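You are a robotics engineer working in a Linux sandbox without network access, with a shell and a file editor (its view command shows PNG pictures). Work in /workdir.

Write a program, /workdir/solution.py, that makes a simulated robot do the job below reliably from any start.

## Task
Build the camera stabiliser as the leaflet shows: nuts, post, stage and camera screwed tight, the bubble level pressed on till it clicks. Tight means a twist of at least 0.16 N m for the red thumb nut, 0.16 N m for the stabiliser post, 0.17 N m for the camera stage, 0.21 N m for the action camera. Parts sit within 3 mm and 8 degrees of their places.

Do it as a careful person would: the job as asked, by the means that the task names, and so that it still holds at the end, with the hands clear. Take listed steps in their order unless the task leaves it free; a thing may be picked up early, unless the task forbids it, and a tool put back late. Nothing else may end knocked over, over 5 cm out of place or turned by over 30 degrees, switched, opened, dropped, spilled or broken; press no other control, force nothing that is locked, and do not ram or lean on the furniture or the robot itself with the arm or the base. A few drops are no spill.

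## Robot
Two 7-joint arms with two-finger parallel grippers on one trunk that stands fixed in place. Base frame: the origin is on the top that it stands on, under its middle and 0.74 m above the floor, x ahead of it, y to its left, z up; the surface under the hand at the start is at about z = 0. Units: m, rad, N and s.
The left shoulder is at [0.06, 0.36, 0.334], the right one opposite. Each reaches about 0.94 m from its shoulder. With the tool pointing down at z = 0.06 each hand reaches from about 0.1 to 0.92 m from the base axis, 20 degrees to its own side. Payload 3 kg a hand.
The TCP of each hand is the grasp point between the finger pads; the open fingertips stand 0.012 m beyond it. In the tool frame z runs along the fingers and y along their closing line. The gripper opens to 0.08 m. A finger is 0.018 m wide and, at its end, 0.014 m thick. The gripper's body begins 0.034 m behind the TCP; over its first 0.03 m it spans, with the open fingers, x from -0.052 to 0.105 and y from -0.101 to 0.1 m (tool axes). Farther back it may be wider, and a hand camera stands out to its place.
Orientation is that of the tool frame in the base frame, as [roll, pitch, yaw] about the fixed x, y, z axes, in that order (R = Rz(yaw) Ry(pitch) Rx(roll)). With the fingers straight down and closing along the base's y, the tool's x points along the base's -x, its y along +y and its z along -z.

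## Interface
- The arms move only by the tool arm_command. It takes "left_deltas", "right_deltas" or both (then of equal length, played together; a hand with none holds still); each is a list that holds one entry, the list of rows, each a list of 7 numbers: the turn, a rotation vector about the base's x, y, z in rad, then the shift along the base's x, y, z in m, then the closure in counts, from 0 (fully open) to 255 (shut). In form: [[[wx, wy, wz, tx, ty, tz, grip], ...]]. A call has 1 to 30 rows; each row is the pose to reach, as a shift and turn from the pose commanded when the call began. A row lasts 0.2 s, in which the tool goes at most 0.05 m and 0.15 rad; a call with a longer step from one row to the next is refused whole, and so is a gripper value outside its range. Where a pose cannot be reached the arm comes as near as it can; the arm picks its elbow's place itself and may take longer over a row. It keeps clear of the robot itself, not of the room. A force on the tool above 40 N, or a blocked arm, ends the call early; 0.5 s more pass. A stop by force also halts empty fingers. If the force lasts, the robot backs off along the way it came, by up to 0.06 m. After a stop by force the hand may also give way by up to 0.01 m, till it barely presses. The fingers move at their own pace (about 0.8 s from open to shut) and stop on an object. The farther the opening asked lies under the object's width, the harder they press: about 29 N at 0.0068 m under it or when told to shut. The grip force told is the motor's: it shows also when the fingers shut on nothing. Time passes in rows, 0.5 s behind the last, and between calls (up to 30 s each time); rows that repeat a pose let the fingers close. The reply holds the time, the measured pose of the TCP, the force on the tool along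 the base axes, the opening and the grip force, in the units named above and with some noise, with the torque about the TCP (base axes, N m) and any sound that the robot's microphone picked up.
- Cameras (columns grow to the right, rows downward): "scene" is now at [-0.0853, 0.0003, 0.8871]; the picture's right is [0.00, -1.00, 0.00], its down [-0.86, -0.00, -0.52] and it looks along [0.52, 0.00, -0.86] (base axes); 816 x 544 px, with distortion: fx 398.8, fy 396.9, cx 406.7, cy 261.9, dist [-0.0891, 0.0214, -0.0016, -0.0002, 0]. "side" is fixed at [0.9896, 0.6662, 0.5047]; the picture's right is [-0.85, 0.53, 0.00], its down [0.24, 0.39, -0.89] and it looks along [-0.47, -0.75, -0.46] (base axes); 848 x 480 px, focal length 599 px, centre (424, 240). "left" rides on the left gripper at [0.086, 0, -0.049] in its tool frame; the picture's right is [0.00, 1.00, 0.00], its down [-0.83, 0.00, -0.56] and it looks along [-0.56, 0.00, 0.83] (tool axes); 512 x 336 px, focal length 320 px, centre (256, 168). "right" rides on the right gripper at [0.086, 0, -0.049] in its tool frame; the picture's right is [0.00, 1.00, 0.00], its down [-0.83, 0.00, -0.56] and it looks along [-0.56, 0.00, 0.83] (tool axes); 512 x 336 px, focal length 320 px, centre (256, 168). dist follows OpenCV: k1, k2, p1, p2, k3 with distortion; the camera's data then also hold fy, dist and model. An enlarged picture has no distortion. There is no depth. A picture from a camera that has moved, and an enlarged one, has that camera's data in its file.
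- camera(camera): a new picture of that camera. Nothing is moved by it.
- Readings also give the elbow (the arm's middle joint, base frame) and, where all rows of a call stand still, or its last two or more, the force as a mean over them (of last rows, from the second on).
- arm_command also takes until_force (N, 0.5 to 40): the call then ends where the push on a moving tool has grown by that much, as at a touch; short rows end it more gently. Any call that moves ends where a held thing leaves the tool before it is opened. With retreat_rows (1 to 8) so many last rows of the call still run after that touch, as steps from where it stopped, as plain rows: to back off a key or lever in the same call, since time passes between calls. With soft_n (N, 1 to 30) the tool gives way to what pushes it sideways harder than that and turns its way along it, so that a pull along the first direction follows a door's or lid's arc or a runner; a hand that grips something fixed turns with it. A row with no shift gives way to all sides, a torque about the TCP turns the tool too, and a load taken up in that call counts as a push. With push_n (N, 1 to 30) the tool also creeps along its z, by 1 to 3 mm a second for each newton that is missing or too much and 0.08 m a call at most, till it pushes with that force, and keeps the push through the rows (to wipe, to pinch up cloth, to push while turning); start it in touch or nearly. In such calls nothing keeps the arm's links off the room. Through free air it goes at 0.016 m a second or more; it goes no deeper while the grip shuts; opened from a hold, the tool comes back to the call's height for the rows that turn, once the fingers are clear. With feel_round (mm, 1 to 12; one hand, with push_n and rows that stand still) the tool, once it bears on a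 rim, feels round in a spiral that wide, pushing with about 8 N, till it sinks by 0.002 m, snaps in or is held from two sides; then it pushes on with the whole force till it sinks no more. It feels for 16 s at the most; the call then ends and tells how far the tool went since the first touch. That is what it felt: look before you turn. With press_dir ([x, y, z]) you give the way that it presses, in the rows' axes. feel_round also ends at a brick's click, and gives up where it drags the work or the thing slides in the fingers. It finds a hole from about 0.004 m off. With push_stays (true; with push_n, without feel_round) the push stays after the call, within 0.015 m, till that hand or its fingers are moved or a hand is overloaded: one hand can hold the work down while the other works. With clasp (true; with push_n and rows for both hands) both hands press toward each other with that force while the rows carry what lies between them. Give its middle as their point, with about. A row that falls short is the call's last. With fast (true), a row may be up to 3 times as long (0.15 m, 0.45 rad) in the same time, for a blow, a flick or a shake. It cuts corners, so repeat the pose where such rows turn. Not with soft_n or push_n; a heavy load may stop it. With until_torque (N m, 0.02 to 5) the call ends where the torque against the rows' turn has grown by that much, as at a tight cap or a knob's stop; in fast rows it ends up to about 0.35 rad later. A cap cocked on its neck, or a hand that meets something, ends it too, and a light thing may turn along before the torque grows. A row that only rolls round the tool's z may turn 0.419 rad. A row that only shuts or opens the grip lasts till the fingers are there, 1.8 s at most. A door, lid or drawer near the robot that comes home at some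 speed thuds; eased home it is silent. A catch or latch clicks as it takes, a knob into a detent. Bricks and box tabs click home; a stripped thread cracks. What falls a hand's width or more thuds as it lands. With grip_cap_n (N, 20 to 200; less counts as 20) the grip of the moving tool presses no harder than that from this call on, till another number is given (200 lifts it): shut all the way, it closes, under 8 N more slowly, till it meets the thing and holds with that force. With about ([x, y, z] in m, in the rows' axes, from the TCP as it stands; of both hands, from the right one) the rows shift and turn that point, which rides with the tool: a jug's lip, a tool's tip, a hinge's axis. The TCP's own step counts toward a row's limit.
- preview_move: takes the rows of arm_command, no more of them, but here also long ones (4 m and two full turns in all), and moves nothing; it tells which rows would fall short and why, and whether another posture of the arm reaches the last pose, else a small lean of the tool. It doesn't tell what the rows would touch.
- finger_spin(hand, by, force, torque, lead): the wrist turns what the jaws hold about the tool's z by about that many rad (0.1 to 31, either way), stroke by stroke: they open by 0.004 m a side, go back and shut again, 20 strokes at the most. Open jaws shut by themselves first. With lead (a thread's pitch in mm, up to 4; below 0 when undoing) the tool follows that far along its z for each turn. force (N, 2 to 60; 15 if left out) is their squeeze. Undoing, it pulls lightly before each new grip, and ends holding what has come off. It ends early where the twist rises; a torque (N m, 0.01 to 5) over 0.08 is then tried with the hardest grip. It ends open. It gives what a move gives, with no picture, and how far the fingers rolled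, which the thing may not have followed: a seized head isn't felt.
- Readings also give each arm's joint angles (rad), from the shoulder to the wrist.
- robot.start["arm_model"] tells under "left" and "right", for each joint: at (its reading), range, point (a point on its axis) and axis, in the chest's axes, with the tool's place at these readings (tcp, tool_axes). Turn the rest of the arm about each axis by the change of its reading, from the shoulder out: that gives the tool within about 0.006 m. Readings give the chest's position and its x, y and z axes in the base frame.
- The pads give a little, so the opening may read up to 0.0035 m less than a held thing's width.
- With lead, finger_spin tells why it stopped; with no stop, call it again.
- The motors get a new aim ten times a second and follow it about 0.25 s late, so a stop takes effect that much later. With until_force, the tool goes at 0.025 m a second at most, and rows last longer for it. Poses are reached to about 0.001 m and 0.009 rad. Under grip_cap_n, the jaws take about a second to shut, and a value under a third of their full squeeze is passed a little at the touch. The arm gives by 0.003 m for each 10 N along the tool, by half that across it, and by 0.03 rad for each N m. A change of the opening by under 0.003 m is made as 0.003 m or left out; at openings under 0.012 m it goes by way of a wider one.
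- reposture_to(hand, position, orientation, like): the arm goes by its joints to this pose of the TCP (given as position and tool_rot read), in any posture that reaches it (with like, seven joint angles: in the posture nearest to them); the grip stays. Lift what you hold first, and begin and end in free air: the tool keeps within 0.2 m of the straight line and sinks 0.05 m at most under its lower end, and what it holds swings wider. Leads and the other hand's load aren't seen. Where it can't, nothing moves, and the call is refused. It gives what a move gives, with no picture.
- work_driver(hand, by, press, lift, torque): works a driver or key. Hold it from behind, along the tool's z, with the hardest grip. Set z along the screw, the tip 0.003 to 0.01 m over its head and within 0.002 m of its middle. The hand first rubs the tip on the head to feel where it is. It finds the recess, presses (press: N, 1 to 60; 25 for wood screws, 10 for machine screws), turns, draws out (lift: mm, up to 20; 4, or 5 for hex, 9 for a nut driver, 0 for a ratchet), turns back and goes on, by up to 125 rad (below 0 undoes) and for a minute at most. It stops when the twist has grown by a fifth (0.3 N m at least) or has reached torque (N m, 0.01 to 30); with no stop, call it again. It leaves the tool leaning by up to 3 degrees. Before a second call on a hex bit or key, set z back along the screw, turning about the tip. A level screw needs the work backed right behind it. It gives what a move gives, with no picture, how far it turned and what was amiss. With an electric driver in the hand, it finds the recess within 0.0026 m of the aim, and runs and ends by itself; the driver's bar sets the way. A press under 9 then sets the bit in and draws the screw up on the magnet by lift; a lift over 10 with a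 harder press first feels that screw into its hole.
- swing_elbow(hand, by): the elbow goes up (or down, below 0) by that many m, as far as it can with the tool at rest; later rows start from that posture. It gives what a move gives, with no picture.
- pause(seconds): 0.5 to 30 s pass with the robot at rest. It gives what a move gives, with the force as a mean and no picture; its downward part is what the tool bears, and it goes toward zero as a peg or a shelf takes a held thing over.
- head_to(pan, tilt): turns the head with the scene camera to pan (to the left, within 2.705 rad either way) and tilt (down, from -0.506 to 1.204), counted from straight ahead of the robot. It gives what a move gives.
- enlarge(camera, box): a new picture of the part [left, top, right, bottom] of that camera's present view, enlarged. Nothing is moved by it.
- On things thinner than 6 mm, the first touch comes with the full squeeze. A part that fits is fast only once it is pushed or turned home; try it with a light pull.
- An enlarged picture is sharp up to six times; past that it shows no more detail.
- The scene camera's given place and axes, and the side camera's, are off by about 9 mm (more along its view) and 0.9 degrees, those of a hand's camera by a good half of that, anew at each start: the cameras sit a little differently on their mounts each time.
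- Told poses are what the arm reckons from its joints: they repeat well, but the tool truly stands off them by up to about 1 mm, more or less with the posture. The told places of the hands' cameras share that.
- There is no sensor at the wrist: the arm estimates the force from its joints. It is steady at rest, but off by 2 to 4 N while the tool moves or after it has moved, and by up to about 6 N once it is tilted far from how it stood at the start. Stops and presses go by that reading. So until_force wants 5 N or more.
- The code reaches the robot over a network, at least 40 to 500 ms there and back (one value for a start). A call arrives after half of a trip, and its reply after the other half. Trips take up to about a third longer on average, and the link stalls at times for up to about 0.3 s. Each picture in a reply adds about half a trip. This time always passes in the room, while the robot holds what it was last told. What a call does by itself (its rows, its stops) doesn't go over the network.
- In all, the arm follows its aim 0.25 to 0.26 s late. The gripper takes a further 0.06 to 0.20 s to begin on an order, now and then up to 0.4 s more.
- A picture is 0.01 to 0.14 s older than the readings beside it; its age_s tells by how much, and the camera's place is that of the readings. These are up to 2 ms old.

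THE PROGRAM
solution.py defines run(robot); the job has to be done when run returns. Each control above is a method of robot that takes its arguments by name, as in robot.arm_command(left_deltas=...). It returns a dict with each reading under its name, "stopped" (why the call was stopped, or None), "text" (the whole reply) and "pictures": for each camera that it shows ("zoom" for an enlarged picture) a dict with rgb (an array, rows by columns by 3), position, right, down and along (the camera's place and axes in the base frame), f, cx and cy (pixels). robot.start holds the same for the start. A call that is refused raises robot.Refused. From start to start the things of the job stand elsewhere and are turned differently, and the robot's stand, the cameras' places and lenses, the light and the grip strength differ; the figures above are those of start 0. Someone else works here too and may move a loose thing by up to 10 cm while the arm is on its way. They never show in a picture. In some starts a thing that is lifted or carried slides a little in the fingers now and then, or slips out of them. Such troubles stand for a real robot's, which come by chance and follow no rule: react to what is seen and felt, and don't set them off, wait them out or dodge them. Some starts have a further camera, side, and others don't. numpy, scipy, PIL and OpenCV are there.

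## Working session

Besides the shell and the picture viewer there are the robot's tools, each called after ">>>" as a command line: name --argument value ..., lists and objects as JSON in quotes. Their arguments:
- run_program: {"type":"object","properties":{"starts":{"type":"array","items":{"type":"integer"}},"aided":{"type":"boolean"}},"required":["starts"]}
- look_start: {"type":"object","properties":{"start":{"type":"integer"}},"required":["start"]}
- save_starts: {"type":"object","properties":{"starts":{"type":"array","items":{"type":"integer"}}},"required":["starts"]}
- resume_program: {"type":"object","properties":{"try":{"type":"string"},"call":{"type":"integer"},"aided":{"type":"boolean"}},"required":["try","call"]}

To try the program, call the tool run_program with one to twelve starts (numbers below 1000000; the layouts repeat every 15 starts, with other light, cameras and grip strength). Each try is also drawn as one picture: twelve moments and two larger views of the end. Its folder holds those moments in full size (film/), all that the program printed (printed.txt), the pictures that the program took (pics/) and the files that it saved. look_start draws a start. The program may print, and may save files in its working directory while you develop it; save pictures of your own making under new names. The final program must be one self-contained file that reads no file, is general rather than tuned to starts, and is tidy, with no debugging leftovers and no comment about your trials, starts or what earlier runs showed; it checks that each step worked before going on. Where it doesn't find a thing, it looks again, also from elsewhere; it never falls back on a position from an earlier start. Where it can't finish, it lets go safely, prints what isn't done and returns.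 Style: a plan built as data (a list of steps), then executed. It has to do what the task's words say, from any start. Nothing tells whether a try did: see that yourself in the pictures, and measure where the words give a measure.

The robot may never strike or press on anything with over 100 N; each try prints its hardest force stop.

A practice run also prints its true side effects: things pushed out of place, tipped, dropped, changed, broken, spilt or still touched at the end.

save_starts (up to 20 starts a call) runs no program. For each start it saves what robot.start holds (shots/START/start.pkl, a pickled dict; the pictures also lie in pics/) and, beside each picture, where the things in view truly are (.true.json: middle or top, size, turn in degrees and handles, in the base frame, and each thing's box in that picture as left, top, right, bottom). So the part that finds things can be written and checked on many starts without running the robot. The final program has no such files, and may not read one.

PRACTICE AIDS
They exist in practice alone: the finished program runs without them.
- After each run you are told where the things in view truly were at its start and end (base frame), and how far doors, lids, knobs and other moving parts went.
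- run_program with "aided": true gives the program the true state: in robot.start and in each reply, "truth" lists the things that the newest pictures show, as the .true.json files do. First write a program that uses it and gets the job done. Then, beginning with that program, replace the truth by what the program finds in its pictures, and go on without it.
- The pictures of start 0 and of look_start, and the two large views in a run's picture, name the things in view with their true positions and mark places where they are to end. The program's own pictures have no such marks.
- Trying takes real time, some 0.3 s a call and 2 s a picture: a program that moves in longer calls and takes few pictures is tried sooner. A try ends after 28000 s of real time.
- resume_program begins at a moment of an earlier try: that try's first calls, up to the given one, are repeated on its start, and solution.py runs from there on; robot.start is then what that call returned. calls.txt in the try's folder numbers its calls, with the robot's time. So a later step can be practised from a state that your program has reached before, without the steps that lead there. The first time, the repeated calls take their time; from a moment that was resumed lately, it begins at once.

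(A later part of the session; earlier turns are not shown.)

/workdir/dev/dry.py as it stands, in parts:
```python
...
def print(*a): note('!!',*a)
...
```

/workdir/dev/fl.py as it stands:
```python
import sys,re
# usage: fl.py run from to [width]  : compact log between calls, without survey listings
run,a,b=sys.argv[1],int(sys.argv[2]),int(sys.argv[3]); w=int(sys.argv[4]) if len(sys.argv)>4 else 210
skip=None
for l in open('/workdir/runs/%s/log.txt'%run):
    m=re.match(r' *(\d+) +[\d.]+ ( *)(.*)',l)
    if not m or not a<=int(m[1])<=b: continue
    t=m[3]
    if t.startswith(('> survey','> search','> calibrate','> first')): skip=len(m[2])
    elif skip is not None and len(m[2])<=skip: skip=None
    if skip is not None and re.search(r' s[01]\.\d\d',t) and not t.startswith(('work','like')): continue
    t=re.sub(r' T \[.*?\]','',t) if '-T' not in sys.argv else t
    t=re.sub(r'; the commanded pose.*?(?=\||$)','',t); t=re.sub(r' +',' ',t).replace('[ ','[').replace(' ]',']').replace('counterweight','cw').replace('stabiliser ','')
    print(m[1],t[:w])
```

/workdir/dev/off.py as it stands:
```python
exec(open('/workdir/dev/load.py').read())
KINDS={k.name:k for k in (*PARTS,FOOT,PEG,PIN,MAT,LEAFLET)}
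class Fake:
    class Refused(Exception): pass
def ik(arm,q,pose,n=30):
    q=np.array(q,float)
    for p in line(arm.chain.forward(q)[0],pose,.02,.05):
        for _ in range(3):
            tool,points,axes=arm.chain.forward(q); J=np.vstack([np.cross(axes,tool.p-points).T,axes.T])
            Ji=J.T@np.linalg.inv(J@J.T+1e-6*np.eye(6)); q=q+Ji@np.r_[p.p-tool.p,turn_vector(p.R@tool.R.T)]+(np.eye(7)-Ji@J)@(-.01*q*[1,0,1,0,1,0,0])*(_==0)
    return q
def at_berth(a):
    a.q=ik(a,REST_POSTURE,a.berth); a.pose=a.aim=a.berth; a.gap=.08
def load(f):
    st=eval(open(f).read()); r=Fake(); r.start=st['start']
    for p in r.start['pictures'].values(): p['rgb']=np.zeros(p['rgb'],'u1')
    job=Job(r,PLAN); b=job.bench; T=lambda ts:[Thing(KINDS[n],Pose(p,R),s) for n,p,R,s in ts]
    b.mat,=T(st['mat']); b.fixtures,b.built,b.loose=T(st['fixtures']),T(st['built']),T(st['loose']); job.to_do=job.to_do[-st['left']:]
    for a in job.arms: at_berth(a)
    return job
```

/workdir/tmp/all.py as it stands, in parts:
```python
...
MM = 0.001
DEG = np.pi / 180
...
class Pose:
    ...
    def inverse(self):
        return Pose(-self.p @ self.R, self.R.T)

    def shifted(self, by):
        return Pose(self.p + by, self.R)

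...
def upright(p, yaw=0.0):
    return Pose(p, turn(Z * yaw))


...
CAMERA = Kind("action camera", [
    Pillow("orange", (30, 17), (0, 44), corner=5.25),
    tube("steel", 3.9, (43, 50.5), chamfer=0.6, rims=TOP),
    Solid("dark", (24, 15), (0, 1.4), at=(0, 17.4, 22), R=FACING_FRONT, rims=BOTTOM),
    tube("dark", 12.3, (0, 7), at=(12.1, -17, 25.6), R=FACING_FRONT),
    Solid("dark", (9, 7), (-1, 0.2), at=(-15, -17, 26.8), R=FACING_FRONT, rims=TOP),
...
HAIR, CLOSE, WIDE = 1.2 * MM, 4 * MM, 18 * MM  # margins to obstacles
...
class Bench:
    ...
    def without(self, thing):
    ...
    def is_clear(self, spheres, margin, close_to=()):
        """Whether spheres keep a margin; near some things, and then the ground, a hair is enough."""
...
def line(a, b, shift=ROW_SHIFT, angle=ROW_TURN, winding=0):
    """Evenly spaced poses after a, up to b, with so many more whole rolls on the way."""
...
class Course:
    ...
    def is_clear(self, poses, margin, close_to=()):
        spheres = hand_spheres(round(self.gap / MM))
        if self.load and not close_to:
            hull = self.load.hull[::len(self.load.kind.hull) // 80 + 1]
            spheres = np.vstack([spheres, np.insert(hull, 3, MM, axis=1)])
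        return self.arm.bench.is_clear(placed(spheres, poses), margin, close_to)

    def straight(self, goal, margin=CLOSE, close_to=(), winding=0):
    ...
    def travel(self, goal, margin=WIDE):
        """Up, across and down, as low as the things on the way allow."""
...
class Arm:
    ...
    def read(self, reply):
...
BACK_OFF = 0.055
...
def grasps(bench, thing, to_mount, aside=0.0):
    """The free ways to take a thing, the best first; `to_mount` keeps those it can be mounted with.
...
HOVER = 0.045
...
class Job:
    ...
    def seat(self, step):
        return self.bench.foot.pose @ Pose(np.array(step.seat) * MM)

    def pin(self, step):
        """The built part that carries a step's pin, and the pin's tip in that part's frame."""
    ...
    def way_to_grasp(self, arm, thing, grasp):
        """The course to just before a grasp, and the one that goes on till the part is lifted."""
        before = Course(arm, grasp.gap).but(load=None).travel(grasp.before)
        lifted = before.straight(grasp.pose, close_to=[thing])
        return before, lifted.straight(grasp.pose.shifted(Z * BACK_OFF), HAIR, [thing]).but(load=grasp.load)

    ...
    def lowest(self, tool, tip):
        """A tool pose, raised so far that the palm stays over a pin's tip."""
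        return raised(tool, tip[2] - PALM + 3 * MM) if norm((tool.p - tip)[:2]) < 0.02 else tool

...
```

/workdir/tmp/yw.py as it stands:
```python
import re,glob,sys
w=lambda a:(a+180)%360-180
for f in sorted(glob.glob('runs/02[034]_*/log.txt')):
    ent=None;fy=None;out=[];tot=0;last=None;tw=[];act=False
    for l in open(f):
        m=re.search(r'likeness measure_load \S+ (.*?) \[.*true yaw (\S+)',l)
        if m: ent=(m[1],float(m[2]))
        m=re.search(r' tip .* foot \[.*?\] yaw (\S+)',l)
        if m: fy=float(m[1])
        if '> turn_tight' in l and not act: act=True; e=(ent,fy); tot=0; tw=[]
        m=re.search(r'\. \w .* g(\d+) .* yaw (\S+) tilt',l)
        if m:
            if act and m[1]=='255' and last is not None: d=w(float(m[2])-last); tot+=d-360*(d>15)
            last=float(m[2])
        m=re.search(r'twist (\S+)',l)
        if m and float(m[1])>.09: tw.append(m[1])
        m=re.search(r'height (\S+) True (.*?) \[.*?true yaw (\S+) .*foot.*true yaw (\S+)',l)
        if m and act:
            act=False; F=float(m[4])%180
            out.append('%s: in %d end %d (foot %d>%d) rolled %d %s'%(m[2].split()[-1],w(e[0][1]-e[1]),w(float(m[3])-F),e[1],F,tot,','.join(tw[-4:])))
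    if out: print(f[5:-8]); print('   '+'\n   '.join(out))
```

```bash
cd /workdir; python tmp/yw.py | grep "nut:\|^0"; sed -n 1,200p dev/why.py | head -40
```

```text
023_start30
023_start31
023_start35
023_start36
023_start38
023_start39
023_start42
023_start44
024_start45
   nut: in -50 end 151 (foot 90>90) rolled -2335 0.26,0.38,0.40
   nut: in -16 end -173 (foot 90>90) rolled -2336 0.13,0.42,0.30
024_start48
   nut: in 43 end -113 (foot 90>90) rolled -2334 0.28,0.33
   nut: in -97 end 113 (foot 90>90) rolled -2347 0.36,0.27
024_start49
   nut: in 56 end -113 (foot 90>90) rolled -2332 0.11,0.40,0.48
024_start50
   nut: in 31 end -122 (foot 90>90) rolled -2319 0.29,0.28
   nut: in 101 end -47 (foot 89>90) rolled -2304 0.15,0.14,0.21,0.24
024_start51
   nut: in -143 end 69 (foot 89>90) rolled -2332 0.33,0.29
   nut: in -114 end 80 (foot 90>90) rolled -2325 0.38,0.37
024_start52
   nut: in -70 end 134 (foot 89>90) rolled -2344 0.40,0.42
   nut: in 168 end 12 (foot 89>90) rolled -2334 0.33,0.40
024_start53
   nut: in 164 end 10 (foot 89>90) rolled -2315 0.13,0.14,0.28,0.31
   nut: in 89 end -65 (foot 89>90) rolled -2379 0.25,0.29
024_start55
   nut: in -96 end 104 (foot 90>90) rolled -2364 0.35,0.34
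   nut: in -103 end 103 (foot 90>89) rolled -2350 0.14,0.15,0.28,0.38
exec(open('/workdir/dev/off.py').read())
from collections import Counter
def why(J,t):
    print(t.kind.name,(t.centre*1000).round(),'tilt %.0f'%(t.pose.tilt/DEG),'score %.2f'%t.score)
    for tm in (True,False):
        gs=grasps(J.bench,t,tm)
        for a in J.eyes.nearest_arms(t.centre):
            c=Counter(); ok=[]
            for i,g in enumerate(gs[:80]):
                b,l=J.way_to_grasp(a,t,g)
                c['ok' if l else 'reach' if not l.in_reach else 'blocked']+=1
                if l: ok.append('%d:lean%.0f/c%.1f'%(i,angle_between(g.pose.axis,-Z)/DEG,g.cost))
            print('  mount' if tm else '  any  ',len(gs),a.side,dict(c),*ok[:6])
if __name__=='__main__' and len(sys.argv)>1:
    J=load(sys.argv[1])
    print(J.arms[0].chain.range.T)
    for t in J.bench.fixtures: print(t.kind.name,(t.pose.p*1000).round(),round(t.pose.yaw/DEG),round(t.score,2))
    for t in J.bench.loose:
        if t.centre[0]<float(sys.argv[2]): why(J,t)
```

```bash
cd /workdir; python dev/fl.py 024_start51 389 416 190 -T| grep -v " work 0"
```

```text
389 likeness measure_load 0.53 post [496. -102.9 81.7] yaw 109.7 tilt 0.4 s0.45 | err [-0.1 -0.3 0.2] true yaw -164.0 tilt 0
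389 tip [495.4 -102.9 35.5] home [495.2 -102.8 170.3] yaw -130.2 tilt 179.7 load [0.5 0.2 146.3] yaw 120.0 tilt 179.7 foot [495.4 -102.8 12.] yaw 89.7 tilt 0.0
390 . l n5 g255 p [495. -102.3 185.] yaw 50.2 tilt 0.4 F [-0.2, -0.1, 0.0] T [0.08, -0.09, -0.07] gap 13.7 gf 39 el 0.58 q 
391 . l n3 g255 _force=8 p [495.6 -102.5 175.7] yaw 49.7 tilt 0.1 F [0.7, 0.4, 0.3] T [-0.12, 0.08, -0.01] gap 13.7 gf 39 el 0.58 q stopped in row 3: F was asked
391 > turn_tight left 
392 . l n13 g255 torque=0.22 p [495.2 -102.6 174.9] yaw 108.9 tilt 0.4 F [-1.0, 0.2, 0.7] T [-0.01, -0.16, -0.05] gap 13.7 gf 39 el 0.48 q [-0.2 1. 1.3 1.8 -1.1 1.2 -3.] 
393 . l n2 g255 p [495.2 -102.6 174.9] yaw 105.7 tilt 0.4 F [-0.5, -1.4, 1.1] T [-0.08, 0.21, 0.01] gap 13.7 gf 39 el 0.48 q 
394 . l n1 g173 p [495.2 -102.6 174.8] yaw 105.7 tilt 0.4 F [-0.4, -1.5, 0.9] T [-0.07, 0.2, 0.02] gap 25.5 gf 0 el 0.48 q 
394 twist 0.01
395 . l n1 g173 p [495.2 -102.6 174.8] yaw 105.7 tilt 0.4 F [-0.5, -1.4, 0.9] T [-0.08, 0.19, 0.01] gap 25.5 gf 0 el 0.48 q 
396 . l n13 g173 p [494.8 -102.7 175.] yaw 29.6 tilt 0.3 F [1.2, -0.7, 0.9] T [0.11, 0.19, 0.08] gap 25.5 gf 0 el 0.57 q [0.3 0.5 0.6 1.9 -0.4 0.9 1.6] 
397 . l n1 g255 p [494.8 -102.8 174.9] yaw 28.9 tilt 0.4 F [0.7, -0.4, 0.9] T [-0.01, -0.04, -0.12] gap 14.1 gf 39 el 0.57 q 
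398 . l n12 g255 torque=0.22 p [495. -102.1 174.7] yaw -52.6 tilt 0.4 F [0.2, 1.0, 0.0] T [-0.16, -0.02, 0.08] gap 14.1 gf 38 el 0.56 q [0.1 0.6 0.8 1.8 -0.6 0.9 0.3] stopped in row 5: T; 
399 . l n2 g255 p [494.9 -102. 174.7] yaw -55.3 tilt 0.3 F [0.8, 0.7, 0.8] T [-0.05, 0.13, -0.15] gap 14.1 gf 40 el 0.56 q 
400 . l n1 g173 p [494.9 -102. 174.6] yaw -55.2 tilt 0.3 F [0.9, 0.4, 0.7] T [-0.05, 0.12, -0.13] gap 25.9 gf 0 el 0.56 q 
400 twist 0.02
401 . l n1 g173 p [494.7 -102.6 174.5] yaw -55.2 tilt 0.1 F [0.7, 0.7, 1.0] T [-0.16, -0.12, -0.13] gap 25.9 gf 0 el 0.56 q 
402 . l n1 g255 p [495.5 -102.8 174.4] yaw -55.3 tilt 0.2 F [0.9, -0.4, 1.7] T [-0.01, -0.12, -0.05] gap 14.1 gf 39 el 0.56 q 
403 . l n9 g255 torque=0.22 p [495.4 -102.4 173.9] yaw 100.5 tilt 0.2 F [0.3, 2.9, 1.3] T [-0.03, 0.0, 0.09] gap 14.1 gf 39 el 0.47 q [-0.2 1. 1.3 1.8 -1.1 1.2 -3.1] 
404 . l n2 g255 p [495.4 -102.3 173.9] yaw 97.6 tilt 0.2 F [0.5, 0.0, 0.3] T [0.14, 0.16, -0.07] gap 14.1 gf 39 el 0.47 q 
405 . l n1 g173 p [495.3 -102.6 174.1] yaw 97.6 tilt 0.2 F [0.5, -1.3, 0.9] T [0.04, 0.07, 0.16] gap 25.9 gf 0 el 0.47 q 
405 twist 0.23
406 . l n1 g173 p [495.3 -102.6 174.1] yaw 97.6 tilt 0.2 F [0.5, -1.3, 0.9] T [0.04, 0.08, 0.15] gap 25.9 gf 0 el 0.47 q 
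407 . l n1 g255 p [495.3 -102.6 174.1] yaw 97.6 tilt 0.2 F [0.7, -1.3, 0.9] T [0.04, 0.08, 0.16] gap 14.1 gf 40 el 0.47 q 
408 . l n2 g255 p [495.3 -102.6 174.1] yaw 94.9 tilt 0.1 F [0.3, -0.8, 1.1] T [0.07, -0.13, -0.17] gap 14.1 gf 38 el 0.47 q 
409 . l n1 g173 p [495.4 -102.6 174.] yaw 94.4 tilt 0.1 F [-0.1, -1.4, 0.8] T [0.16, 0.07, 0.03] gap 25.9 gf 0 el 0.47 q 
409 twist 0.20
409 felt True
410 . l n1 g134 p [495.4 -102.6 174.] yaw 94.4 tilt 0.1 F [0.0, -1.5, 0.8] T [0.17, 0.07, 0.04] gap 38.1 gf 0 el 0.47 q 
411 . l n3 g134 p [494.9 -102.1 229.5] yaw 94.4 tilt 0.1 F [0.8, -0.8, 0.0] T [0.16, 0.27, -0.12] gap 38.1 gf 0 el 0.50 q 
411 > sight left post
412 . l n30 g0 p [439.5 -102.1 276.] yaw -30.6 tilt 0.2 F [1.2, -1.2, -2.2] T [0.22, -0.07, 0.02] gap 79.9 gf 0 el 0.62 q [-0. 0.3 1. 1.9 -0.3 1. 0.6] 
413 . l n5 g0 p [431.9 -101.8 281.9] yaw 0.3 tilt 0.2 F [0.8, -1.0, 0.6] T [0.14, -0.04, -0.02] gap 79.9 gf 0 el 0.62 q 
414 height 3.1 True post [495.6 -102.7 27.1] yaw 90.0 tilt 0.0 s0.46 | err [-0.4 0.3 -0.4] true yaw -43.0 tilt 0 foot foot [495.6 -102.8 12.] yaw 90.0 tilt 0.0 s0.00 | err [-0.4 0.2 -0.1] true y
414 cpu sight 8
414 > take_hold left post
414 > grip left post 
415 . l n3 g165 p [494.9 -102.4 228.] yaw 0.2 tilt 0.1 F [0.3, 0.1, 0.6] T [0.11, -0.08, 0.04] gap 27.8 gf 0 el 0.58 q 
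416 likeness grip 0.51 post [495.2 -103. 27.2] yaw 90.0 tilt 0.0 s0.46 | err [-0.8 -0. -0.3] true yaw -43.0 tilt 0
```

```bash
cd /workdir; cat > tmp/c52.py <<'E'
exec(open('/workdir/dev/off.py').read())
J=load('runs/024_start52/state17.txt'); step=J.to_do[0]; t=[t for t in J.bench.loose if t.kind is CAMERA][0]
print(J.arms[0].chain.range.T)
for a in J.arms:
  for g in grasps(J.bench,t,True):
    c,l=J.way_to_grasp(a,t,g)
    if not l: print(a.side,'no way'); continue
    print(a.side,l.q.round(2))
    with J.bench.without(t):
        seat,(carrier,tip)=J.seat(step),J.pin(step); tip=carrier.pose(tip)
        for yaw in (0,-15,15):
            tool=seat@upright((0,0,0),yaw*DEG)@l.load.pose.inverse()
            low=J.lowest(tool.shifted(Z*MM),tip); away=line(low,low.shifted(-low.axis*BACK_OFF),.01)
            over=l.travel(tool.shifted(Z*(tip[2]-seat.p[2]+HOVER)))
            print('  ',yaw,l.is_clear([low,*away],CLOSE,J.bench.built),bool(over),over.in_reach,over.q,bool(over.straight(low,close_to=J.bench.built)))
E
python tmp/c52.py; python dev/fl.py 024_start52 609 632 170 | grep -v " work 0"
```

```text
[[-2.862 -1.728 -2.862  0.105 -2.862 -0.576 -3.648]
 [ 2.862  1.728  2.862  3.037  2.862  3.124  2.077]]
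609 . l n7 g0 p [514.7 286.9 174.] yaw 0.4 tilt 0.0 F [-0.3, 0.2, 0.9] gap 80.0 gf 0 el 0.65 q 
611 . l n13 g0 p [557.6 263.6 140.8] yaw 90.2 tilt 0.1 F [-1.0, 1.4, -0.5] gap 80.0 gf 0 el 0.63 q [0.3 0.2 -0.1 2.4 0. 0.6 1.7] 
612 action camera [542.3 265. 35.5] yaw 139.1 tilt 90.3 s0.63 | err [-0.9 -0.5 0.1] true yaw 139.0 tilt 90
612 cpu examine 10
612 > restage left action camera
612 > grip left action camera 
613 . l n9 g19 p [598.6 316.5 72.8] yaw 65.5 tilt 51.6 F [-1.6, 0.3, 0.2] gap 73.7 gf 0 el 0.49 q [-0.2 0.8 0.1 1.6 0.4 1.5 0.7] 
614 likeness grip 0.60 action camera [543. 265.3 35.6] yaw 138.8 tilt 90.3 s0.63 | err [-0.1 -0.2 0.3] true yaw 139.0 tilt 90
615 . l n1 g19 p [593.9 312.2 67.] yaw 65.1 tilt 51.5 F [-1.8, -0.6, -0.4] gap 73.7 gf 0 el 0.49 q 
616 . l n5 g19 _force=8 p [566. 290.3 38.9] yaw 65.0 tilt 51.5 F [-0.2, 0.3, -0.2] gap 73.7 gf 0 el 0.49 q 
617 . l n1 g255 p [566.2 290.6 39.] yaw 65.0 tilt 51.5 F [-0.3, 0.4, -0.2] gap 60.1 gf 39 el 0.49 q 
617 grasp [565. 290.1 38.4] yaw -114.9 tilt 128.6 gap 74 margin 18 cost 0.84 load [19.4 -0. 28.5] yaw 90.2 tilt 139.7
618 . l n3 g255 p [565.4 290.2 58.5] yaw 65.0 tilt 51.4 F [-2.0, 0.0, -1.3] gap 60.1 gf 40 el 0.51 q 
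619 . l n2 g255 p [565.6 290.8 94.] yaw 65.0 tilt 51.4 F [-0.6, 0.0, 0.4] gap 60.1 gf 39 el 0.53 q 
620 likeness measure_load 0.53 action camera [543.2 265.2 90.6] yaw 138.8 tilt 90.0 s0.63 | err [0.2 -0.4 0.4] true yaw 139.0 tilt 90
620 > lay_down left
621 . l n19 g255 p [561. 276.1 81.6] yaw -57.1 tilt 37.3 F [-0.3, 1.0, -1.2] gap 60.1 gf 39 el 0.57 q [-0.8 0.6 1. 2.4 1.4 0.1 -2.4] 
622 . l n4 g255 _force=8 p [560.5 275.8 47.6] yaw -57.0 tilt 37.4 F [-0.7, 0.2, 2.6] gap 60.1 gf 39 el 0.54 q 
623 . l n1 g25 p [560.4 275.6 46.2] yaw -57.2 tilt 36.9 F [-0.6, 0.3, 0.2] gap 72.2 gf 0 el 0.54 q 
624 . l n3 g25 p [542. 303.2 90.8] yaw -57.2 tilt 37.0 F [-1.9, 0.1, -1.4] gap 72.2 gf 0 el 0.59 q 
624 > examine left action camera
625 . l n10 g0 p [519.9 271. 179.] yaw 0.4 tilt 0.4 F [-1.1, 0.5, -0.6] gap 80.0 gf 0 el 0.65 q [-0.2 0. 0.4 2.5 -0. 0.6 0.2] 
627 . l n13 g0 p [563. 250.1 146.3] yaw 90.3 tilt 0.1 F [-2.1, 1.3, 0.0] gap 80.0 gf 0 el 0.63 q [-0.1 0.2 0.3 2.3 -0.1 0.6 1.9] 
628 action camera [561.7 273.7 12.2] yaw 32.9 tilt 0.0 s0.72 | err [-0.5 -0.1 -0.6] true yaw 33.0 tilt 0
628 cpu examine 10
628 > grip left action camera 
629 . l n30 g19 p [561.9 267.9 110.5] yaw -149.5 tilt 0.3 F [-0.6, 0.3, -1.4] gap 74.1 gf 0 el 0.60 q [-0.7 0.4 0.9 2.3 -0.6 0.6 -2.] 
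630 . l n12 g19 p [561.8 273.6 97.] yaw 123.0 tilt 0.1 F [-0.6, 0.1, 0.5] gap 74.1 gf 0 el 0.56 q [-0.9 0.7 1.1 2.3 -0.9 0.7 -3.3] 
631 likeness grip 0.69 action camera [561.7 273.5 12.4] yaw 32.7 tilt 0.0 s0.72 | err [-0.5 -0.2 -0.5] true yaw 33.0 tilt 0
632 . l n1 g19 p [562. 273.8 87.3] yaw 123.1 tilt 0.1 F [0.3, 0.3, 0.6] gap 74.1 gf 0 el 0.55 q 
```

```bash
cd /workdir; sed -i "s/^print(J.arms\[0\].chain.range.T)/t.pose=upright((.5617,.2737,.0122),32.9*DEG)/" tmp/c52.py; python tmp/c52.py
```

```text
right no way
right no way
right no way
right no way
left [ 0.22  0.31 -0.05  2.37  0.03  0.47 -0.85]
   0 True True True [ 0.434 -0.065  0.109  2.281  0.009  0.925  0.524] True
   -15 True True True [ 0.433 -0.065  0.109  2.281  0.009  0.925  0.262] True
   15 True True True [ 0.435 -0.065  0.107  2.281  0.009  0.925  0.786] True
left [ 0.22  0.31 -0.05  2.37  0.03  0.47 -0.85]
   0 True True True [ 0.434 -0.065  0.109  2.281  0.009  0.925  0.524] True
   -15 True True True [ 0.433 -0.065  0.109  2.281  0.009  0.925  0.262] True
   15 True True True [ 0.435 -0.065  0.107  2.281  0.009  0.925  0.786] True
left no way
left no way
```

```bash
cd /workdir; python dev/fl.py 024_start50 515 537 200 -T | grep -v " work 0"; python dev/fl.py 024_start49 240 420 150 | grep -v " work 0" | grep -v "^[0-9]* \. " | head -60
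```

```text
515 height 0.5 True gimbal handle [494.4 -0.2 148.5] yaw 76.3 tilt 0.0 s0.47 | err [0.7 0.6 2.5] true yaw 76.0 tilt 4 foot foot [494.4 -0.1 12.] yaw 89.2 tilt 0.0 s0.00 | err [-0.6 0.9 -0.1] true yaw 89.0
515 cpu sight 15
515 === STEP 14 point the handle ahead wall 2307
516 . r n3 g0 p [461.9 54.7 380.4] yaw -59.8 tilt 0.3 F [3.3, -0.8, 1.3] T [0.13, 0.33, -0.03] gap 80.0 gf 0 el 0.65 q 
517 . r repo n1 g0 p [359.7 -620.1 359.8] yaw -34.6 tilt 0.3 F [0.6, -1.9, 1.6] T [0.2, 0.08, 0.01] gap 80.0 gf 0 el 0.65 q 
517 > take_hold left gimbal handle
517 > grip left gimbal handle 
518 . l n16 g108 p [494.7 -1. 218.9] yaw 1.1 tilt 0.5 F [-1.4, 1.0, 1.3] T [-0.22, -0.2, 0.05] gap 45.8 gf 0 el 0.63 q [0.3 0.2 0.5 2.1 -0.1 0.8 0.8] 
519 likeness grip 0.31 gimbal handle [495.8 -1.2 148.1] yaw 75.8 tilt 0.0 s0.47 | err [2. -0.5 2.1] true yaw 76.0 tilt 4
520 . l n1 g108 p [496.2 -2.1 209.4] yaw 0.6 tilt 0.5 F [-1.0, 0.5, 1.7] T [-0.2, -0.01, 0.01] gap 45.8 gf 0 el 0.63 q 
521 . l n5 g108 _force=8 p [496.1 -1.5 164.4] yaw 0.6 tilt 0.5 F [0.1, 0.5, 2.8] T [-0.09, -0.01, 0.06] gap 45.8 gf 0 el 0.61 q 
522 . l n1 g255 p [496. -1.3 164.4] yaw 0.6 tilt 0.5 F [-0.1, 0.9, 2.9] T [-0.05, -0.03, 0.07] gap 30.1 gf 44 el 0.61 q 
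522 grasp [494.4 -0.1 164.] yaw -178.7 tilt 180.0 gap 46 margin 10 cost 0.49 load [0.3 0. 16.3] yaw 104.8 tilt 179.5
523 . l n2 g255 torque=0.3 p [496. -1.3 164.3] yaw 13.4 tilt 0.6 F [-1.9, 3.7, 3.4] T [-0.03, -0.08, 0.08] gap 30.1 gf 44 el 0.61 q 
524 . l n1 g120 p [496. -1.5 164.4] yaw 13.5 tilt 0.6 F [-0.6, 0.3, 2.5] T [-0.01, -0.01, 0.03] gap 41.9 gf 0 el 0.61 q 
525 . l n3 g120 p [495.7 -1.9 218.7] yaw 13.5 tilt 0.6 F [-1.0, -0.1, 0.1] T [-0.07, -0.2, 0.02] gap 41.9 gf 0 el 0.63 q 
525 > sight left gimbal handle
526 . l n4 g0 p [437. -31.8 332.6] yaw 30.3 tilt 0.5 F [1.1, -0.5, 0.1] T [0.09, 0.15, -0.03] gap 80.0 gf 0 el 0.65 q 
527 height -0.2 True gimbal handle [496.2 -1. 147.8] yaw 84.1 tilt 0.0 s0.46 | err [3.1 0.3 0.8] true yaw 84.0 tilt 3 foot foot [496. -0.8 12.] yaw 89.7 tilt 0.0 s0.00 | err [1. 0.2 -0.1] true yaw 89.0 ti
527 cpu sight 14
527 > take_hold left gimbal handle
527 > grip left gimbal handle 
528 . l n4 g108 p [496.4 -0.1 219.1] yaw 9.1 tilt 0.5 F [-1.2, -1.1, 0.8] T [-0.12, -0.21, 0.04] gap 46.1 gf 0 el 0.63 q 
529 likeness grip 0.35 gimbal handle [495.7 -1.4 148.] yaw 83.9 tilt 0.0 s0.46 | err [2.5 -0.1 1.] true yaw 84.0 tilt 3
530 . l n1 g108 p [495.6 -0.8 209.7] yaw 9.1 tilt 0.5 F [0.5, -0.2, 1.0] T [-0.15, 0.0, 0.03] gap 46.1 gf 0 el 0.63 q 
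531 . l n5 g108 _force=8 p [495.8 -1. 164.3] yaw 9.1 tilt 0.5 F [-0.6, -0.1, 1.8] T [-0.15, -0.14, 0.06] gap 46.1 gf 0 el 0.61 q 
532 . l n1 g255 p [495.7 -1.2 164.3] yaw 9.1 tilt 0.5 F [-0.9, 0.6, 1.6] T [-0.13, -0.12, 0.05] gap 30.1 gf 44 el 0.61 q 
532 grasp [496. -0.8 164.] yaw -170.9 tilt 180.0 gap 46 margin 10 cost 0.49 load [-0. 0. 16.3] yaw 105.2 tilt 179.5
533 . l n1 g255 torque=0.3 p [495.8 -1. 164.4] yaw 14.4 tilt 0.5 F [-1.0, -0.7, 1.6] T [-0.02, -0.15, 0.05] gap 30.1 gf 44 el 0.61 q 
534 . l n1 g120 p [495.8 -1.1 164.3] yaw 14.4 tilt 0.5 F [-0.5, -0.9, 1.5] T [-0.03, -0.14, 0.05] gap 41.9 gf 0 el 0.61 q 
535 . l n3 g120 p [496. -1.1 219.6] yaw 14.4 tilt 0.5 F [-0.1, -0.9, 0.1] T [0.08, 0.03, -0.03] gap 41.9 gf 0 el 0.63 q 
535 > sight left gimbal handle
536 . l n4 g0 p [439.3 -32.5 332.5] yaw 30.1 tilt 0.3 F [1.4, 0.2, 0.8] T [0.06, 0.22, -0.07] gap 80.0 gf 0 el 0.65 q 
537 height -0.1 True gimbal handle [495.7 -1.1 147.9] yaw 85.7 tilt 0.0 s0.51 | err [1.7 0. 0.9] true yaw 86.0 tilt 4 foot foot [495.6 -0.9 12.] yaw 89.7 tilt 0.0 s0.00 | err [0.6 0.1 -0.1] true yaw 89.0 
537 cpu sight 14
537 === STEP 15 put on the collar wall 2400
537 > fetch 
537 > examine left top collar
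242 twist 0.01
248 twist 0.01
254 twist 0.03
260 twist 0.02
265 twist 0.01
272 twist 0.00
279 twist 0.02
285 twist 0.07
290 twist 0.40
294 twist 0.48
294 felt True
296 > sight right red thumb nut
298 height -0.1 True red thumb nut [494.7 72.6 52.9] yaw 89.6 tilt 0.0 s0.64 | err [-0.3 -0.4 -0.1] true yaw -23.0 tilt 0 foot foot [494.3 0.7 12.] yaw 89
298 === STEP 9 screw on a thumb nut wall 1306
298 > fetch 
298 > examine right red thumb nut
303 red thumb nut [337.6 -354.1 3.5] yaw -6.4 tilt 25.5 s0.60 | err [0.1 0.1 -0.1] true yaw -21.0 tilt 25
303 > restage right red thumb nut
303 > grip right red thumb nut 
305 likeness grip 0.71 red thumb nut [337.4 -354.6 3.6] yaw -6.4 tilt 25.5 s0.60 | err [-0.1 -0.3 -0.1] true yaw -21.0 tilt 25
308 grasp [335.8 -355.4 16.4] yaw 35.2 tilt 160.0 gap 42 margin 18 cost 1.78 load [5.8 0. 11.7] yaw 48.4 tilt 134.5
311 likeness measure_load 0.75 red thumb nut [337.9 -354.9 59.9] yaw -6.0 tilt 24.0 s0.60 | err [0.6 0.4 1.3] true yaw -21.0 tilt 25
311 > lay_down right
312 FAILED the red thumb nut slipped out of the fingers
312 FAILED the red thumb nut slipped out of the fingers
312 FAILED the red thumb nut slipped out of the fingers
312 > free_hands
314 > survey
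318 === STEP 9 screw on a thumb nut wall 1363
318 > fetch 
318 > examine right red thumb nut
322 red thumb nut [530.5 -210.2 26.3] yaw 1.6 tilt 178.6 s0.66 | err [-0.4 -0.1 0.3] true yaw -120.0 tilt 180
322 > restage right red thumb nut
322 > grip right red thumb nut 
324 likeness grip 0.80 red thumb nut [530.6 -210.2 26.3] yaw 1.6 tilt 178.6 s0.66 | err [-0.3 -0. 0.3] true yaw -120.0 tilt 180
327 grasp [530.4 -210.1 26.8] yaw -73.4 tilt 178.8 gap 42 margin 18 cost 0.32 load [-0.6 0. 0.5] yaw -74.7 tilt 1.0
330 likeness measure_load 0.38 red thumb nut [530.3 -211. 82.6] yaw 1.5 tilt 179.8 s0.66 | err [-0.7 -1. 1.6] true yaw -120.0 tilt 180
330 > lay_down right
334 cpu lay_down 14
334 cpu restage 16
334 > examine right red thumb nut
338 red thumb nut [530.4 -186.2 26.3] yaw 1.4 tilt 178.7 s0.65 | err [-0.4 -0.1 0.3] true yaw 120.0 tilt 180
338 > restage right red thumb nut
338 > grip right red thumb nut 
340 likeness grip 0.79 red thumb nut [530.3 -186. 26.3] yaw 1.4 tilt 178.7 s0.65 | err [-0.6 0.1 0.3] true yaw 120.0 tilt 180
343 grasp [530.4 -186.1 26.8] yaw -73.6 tilt 178.7 gap 42 margin 18 cost 0.32 load [0.3 -0. -0.] yaw -75.5 tilt 0.8
346 likeness measure_load 0.33 red thumb nut [530.3 -186.9 82.6] yaw 1.2 tilt 179.8 s0.65 | err [0.3 -0.9 1.6] true yaw 120.0 tilt 180
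346 > lay_down right
350 cpu lay_down 14
350 cpu restage 16
350 > examine right red thumb nut
354 red thumb nut [529.6 -184.1 26.2] yaw 0.7 tilt 179.1 s0.67 | err [-0.3 -0.1 0.2] true yaw 90.0 tilt 180
354 > restage right red thumb nut
354 > grip right red thumb nut 
356 likeness grip 0.78 red thumb nut [530. -184.3 26.3] yaw 0.7 tilt 179.1 s0.67 | err [0.1 -0.4 0.3] true yaw 90.0 tilt 180
359 grasp [529.7 -184.2 25.7] yaw 135.7 tilt 179.7 gap 42 margin 18 cost 0.26 load [-0.3 -0. -0.4] yaw 134.8 tilt 1.1
362 likeness measure_load 0.34 red thumb nut [529.7 -183.9 82.] yaw 0.6 tilt 179.8 s0.67 | err [-1.2 1.1 1.] true yaw 90.0 tilt 180
362 > lay_down right
363 FAILED the red thumb nut slipped out of the fingers
363 cpu lay_down 14
```

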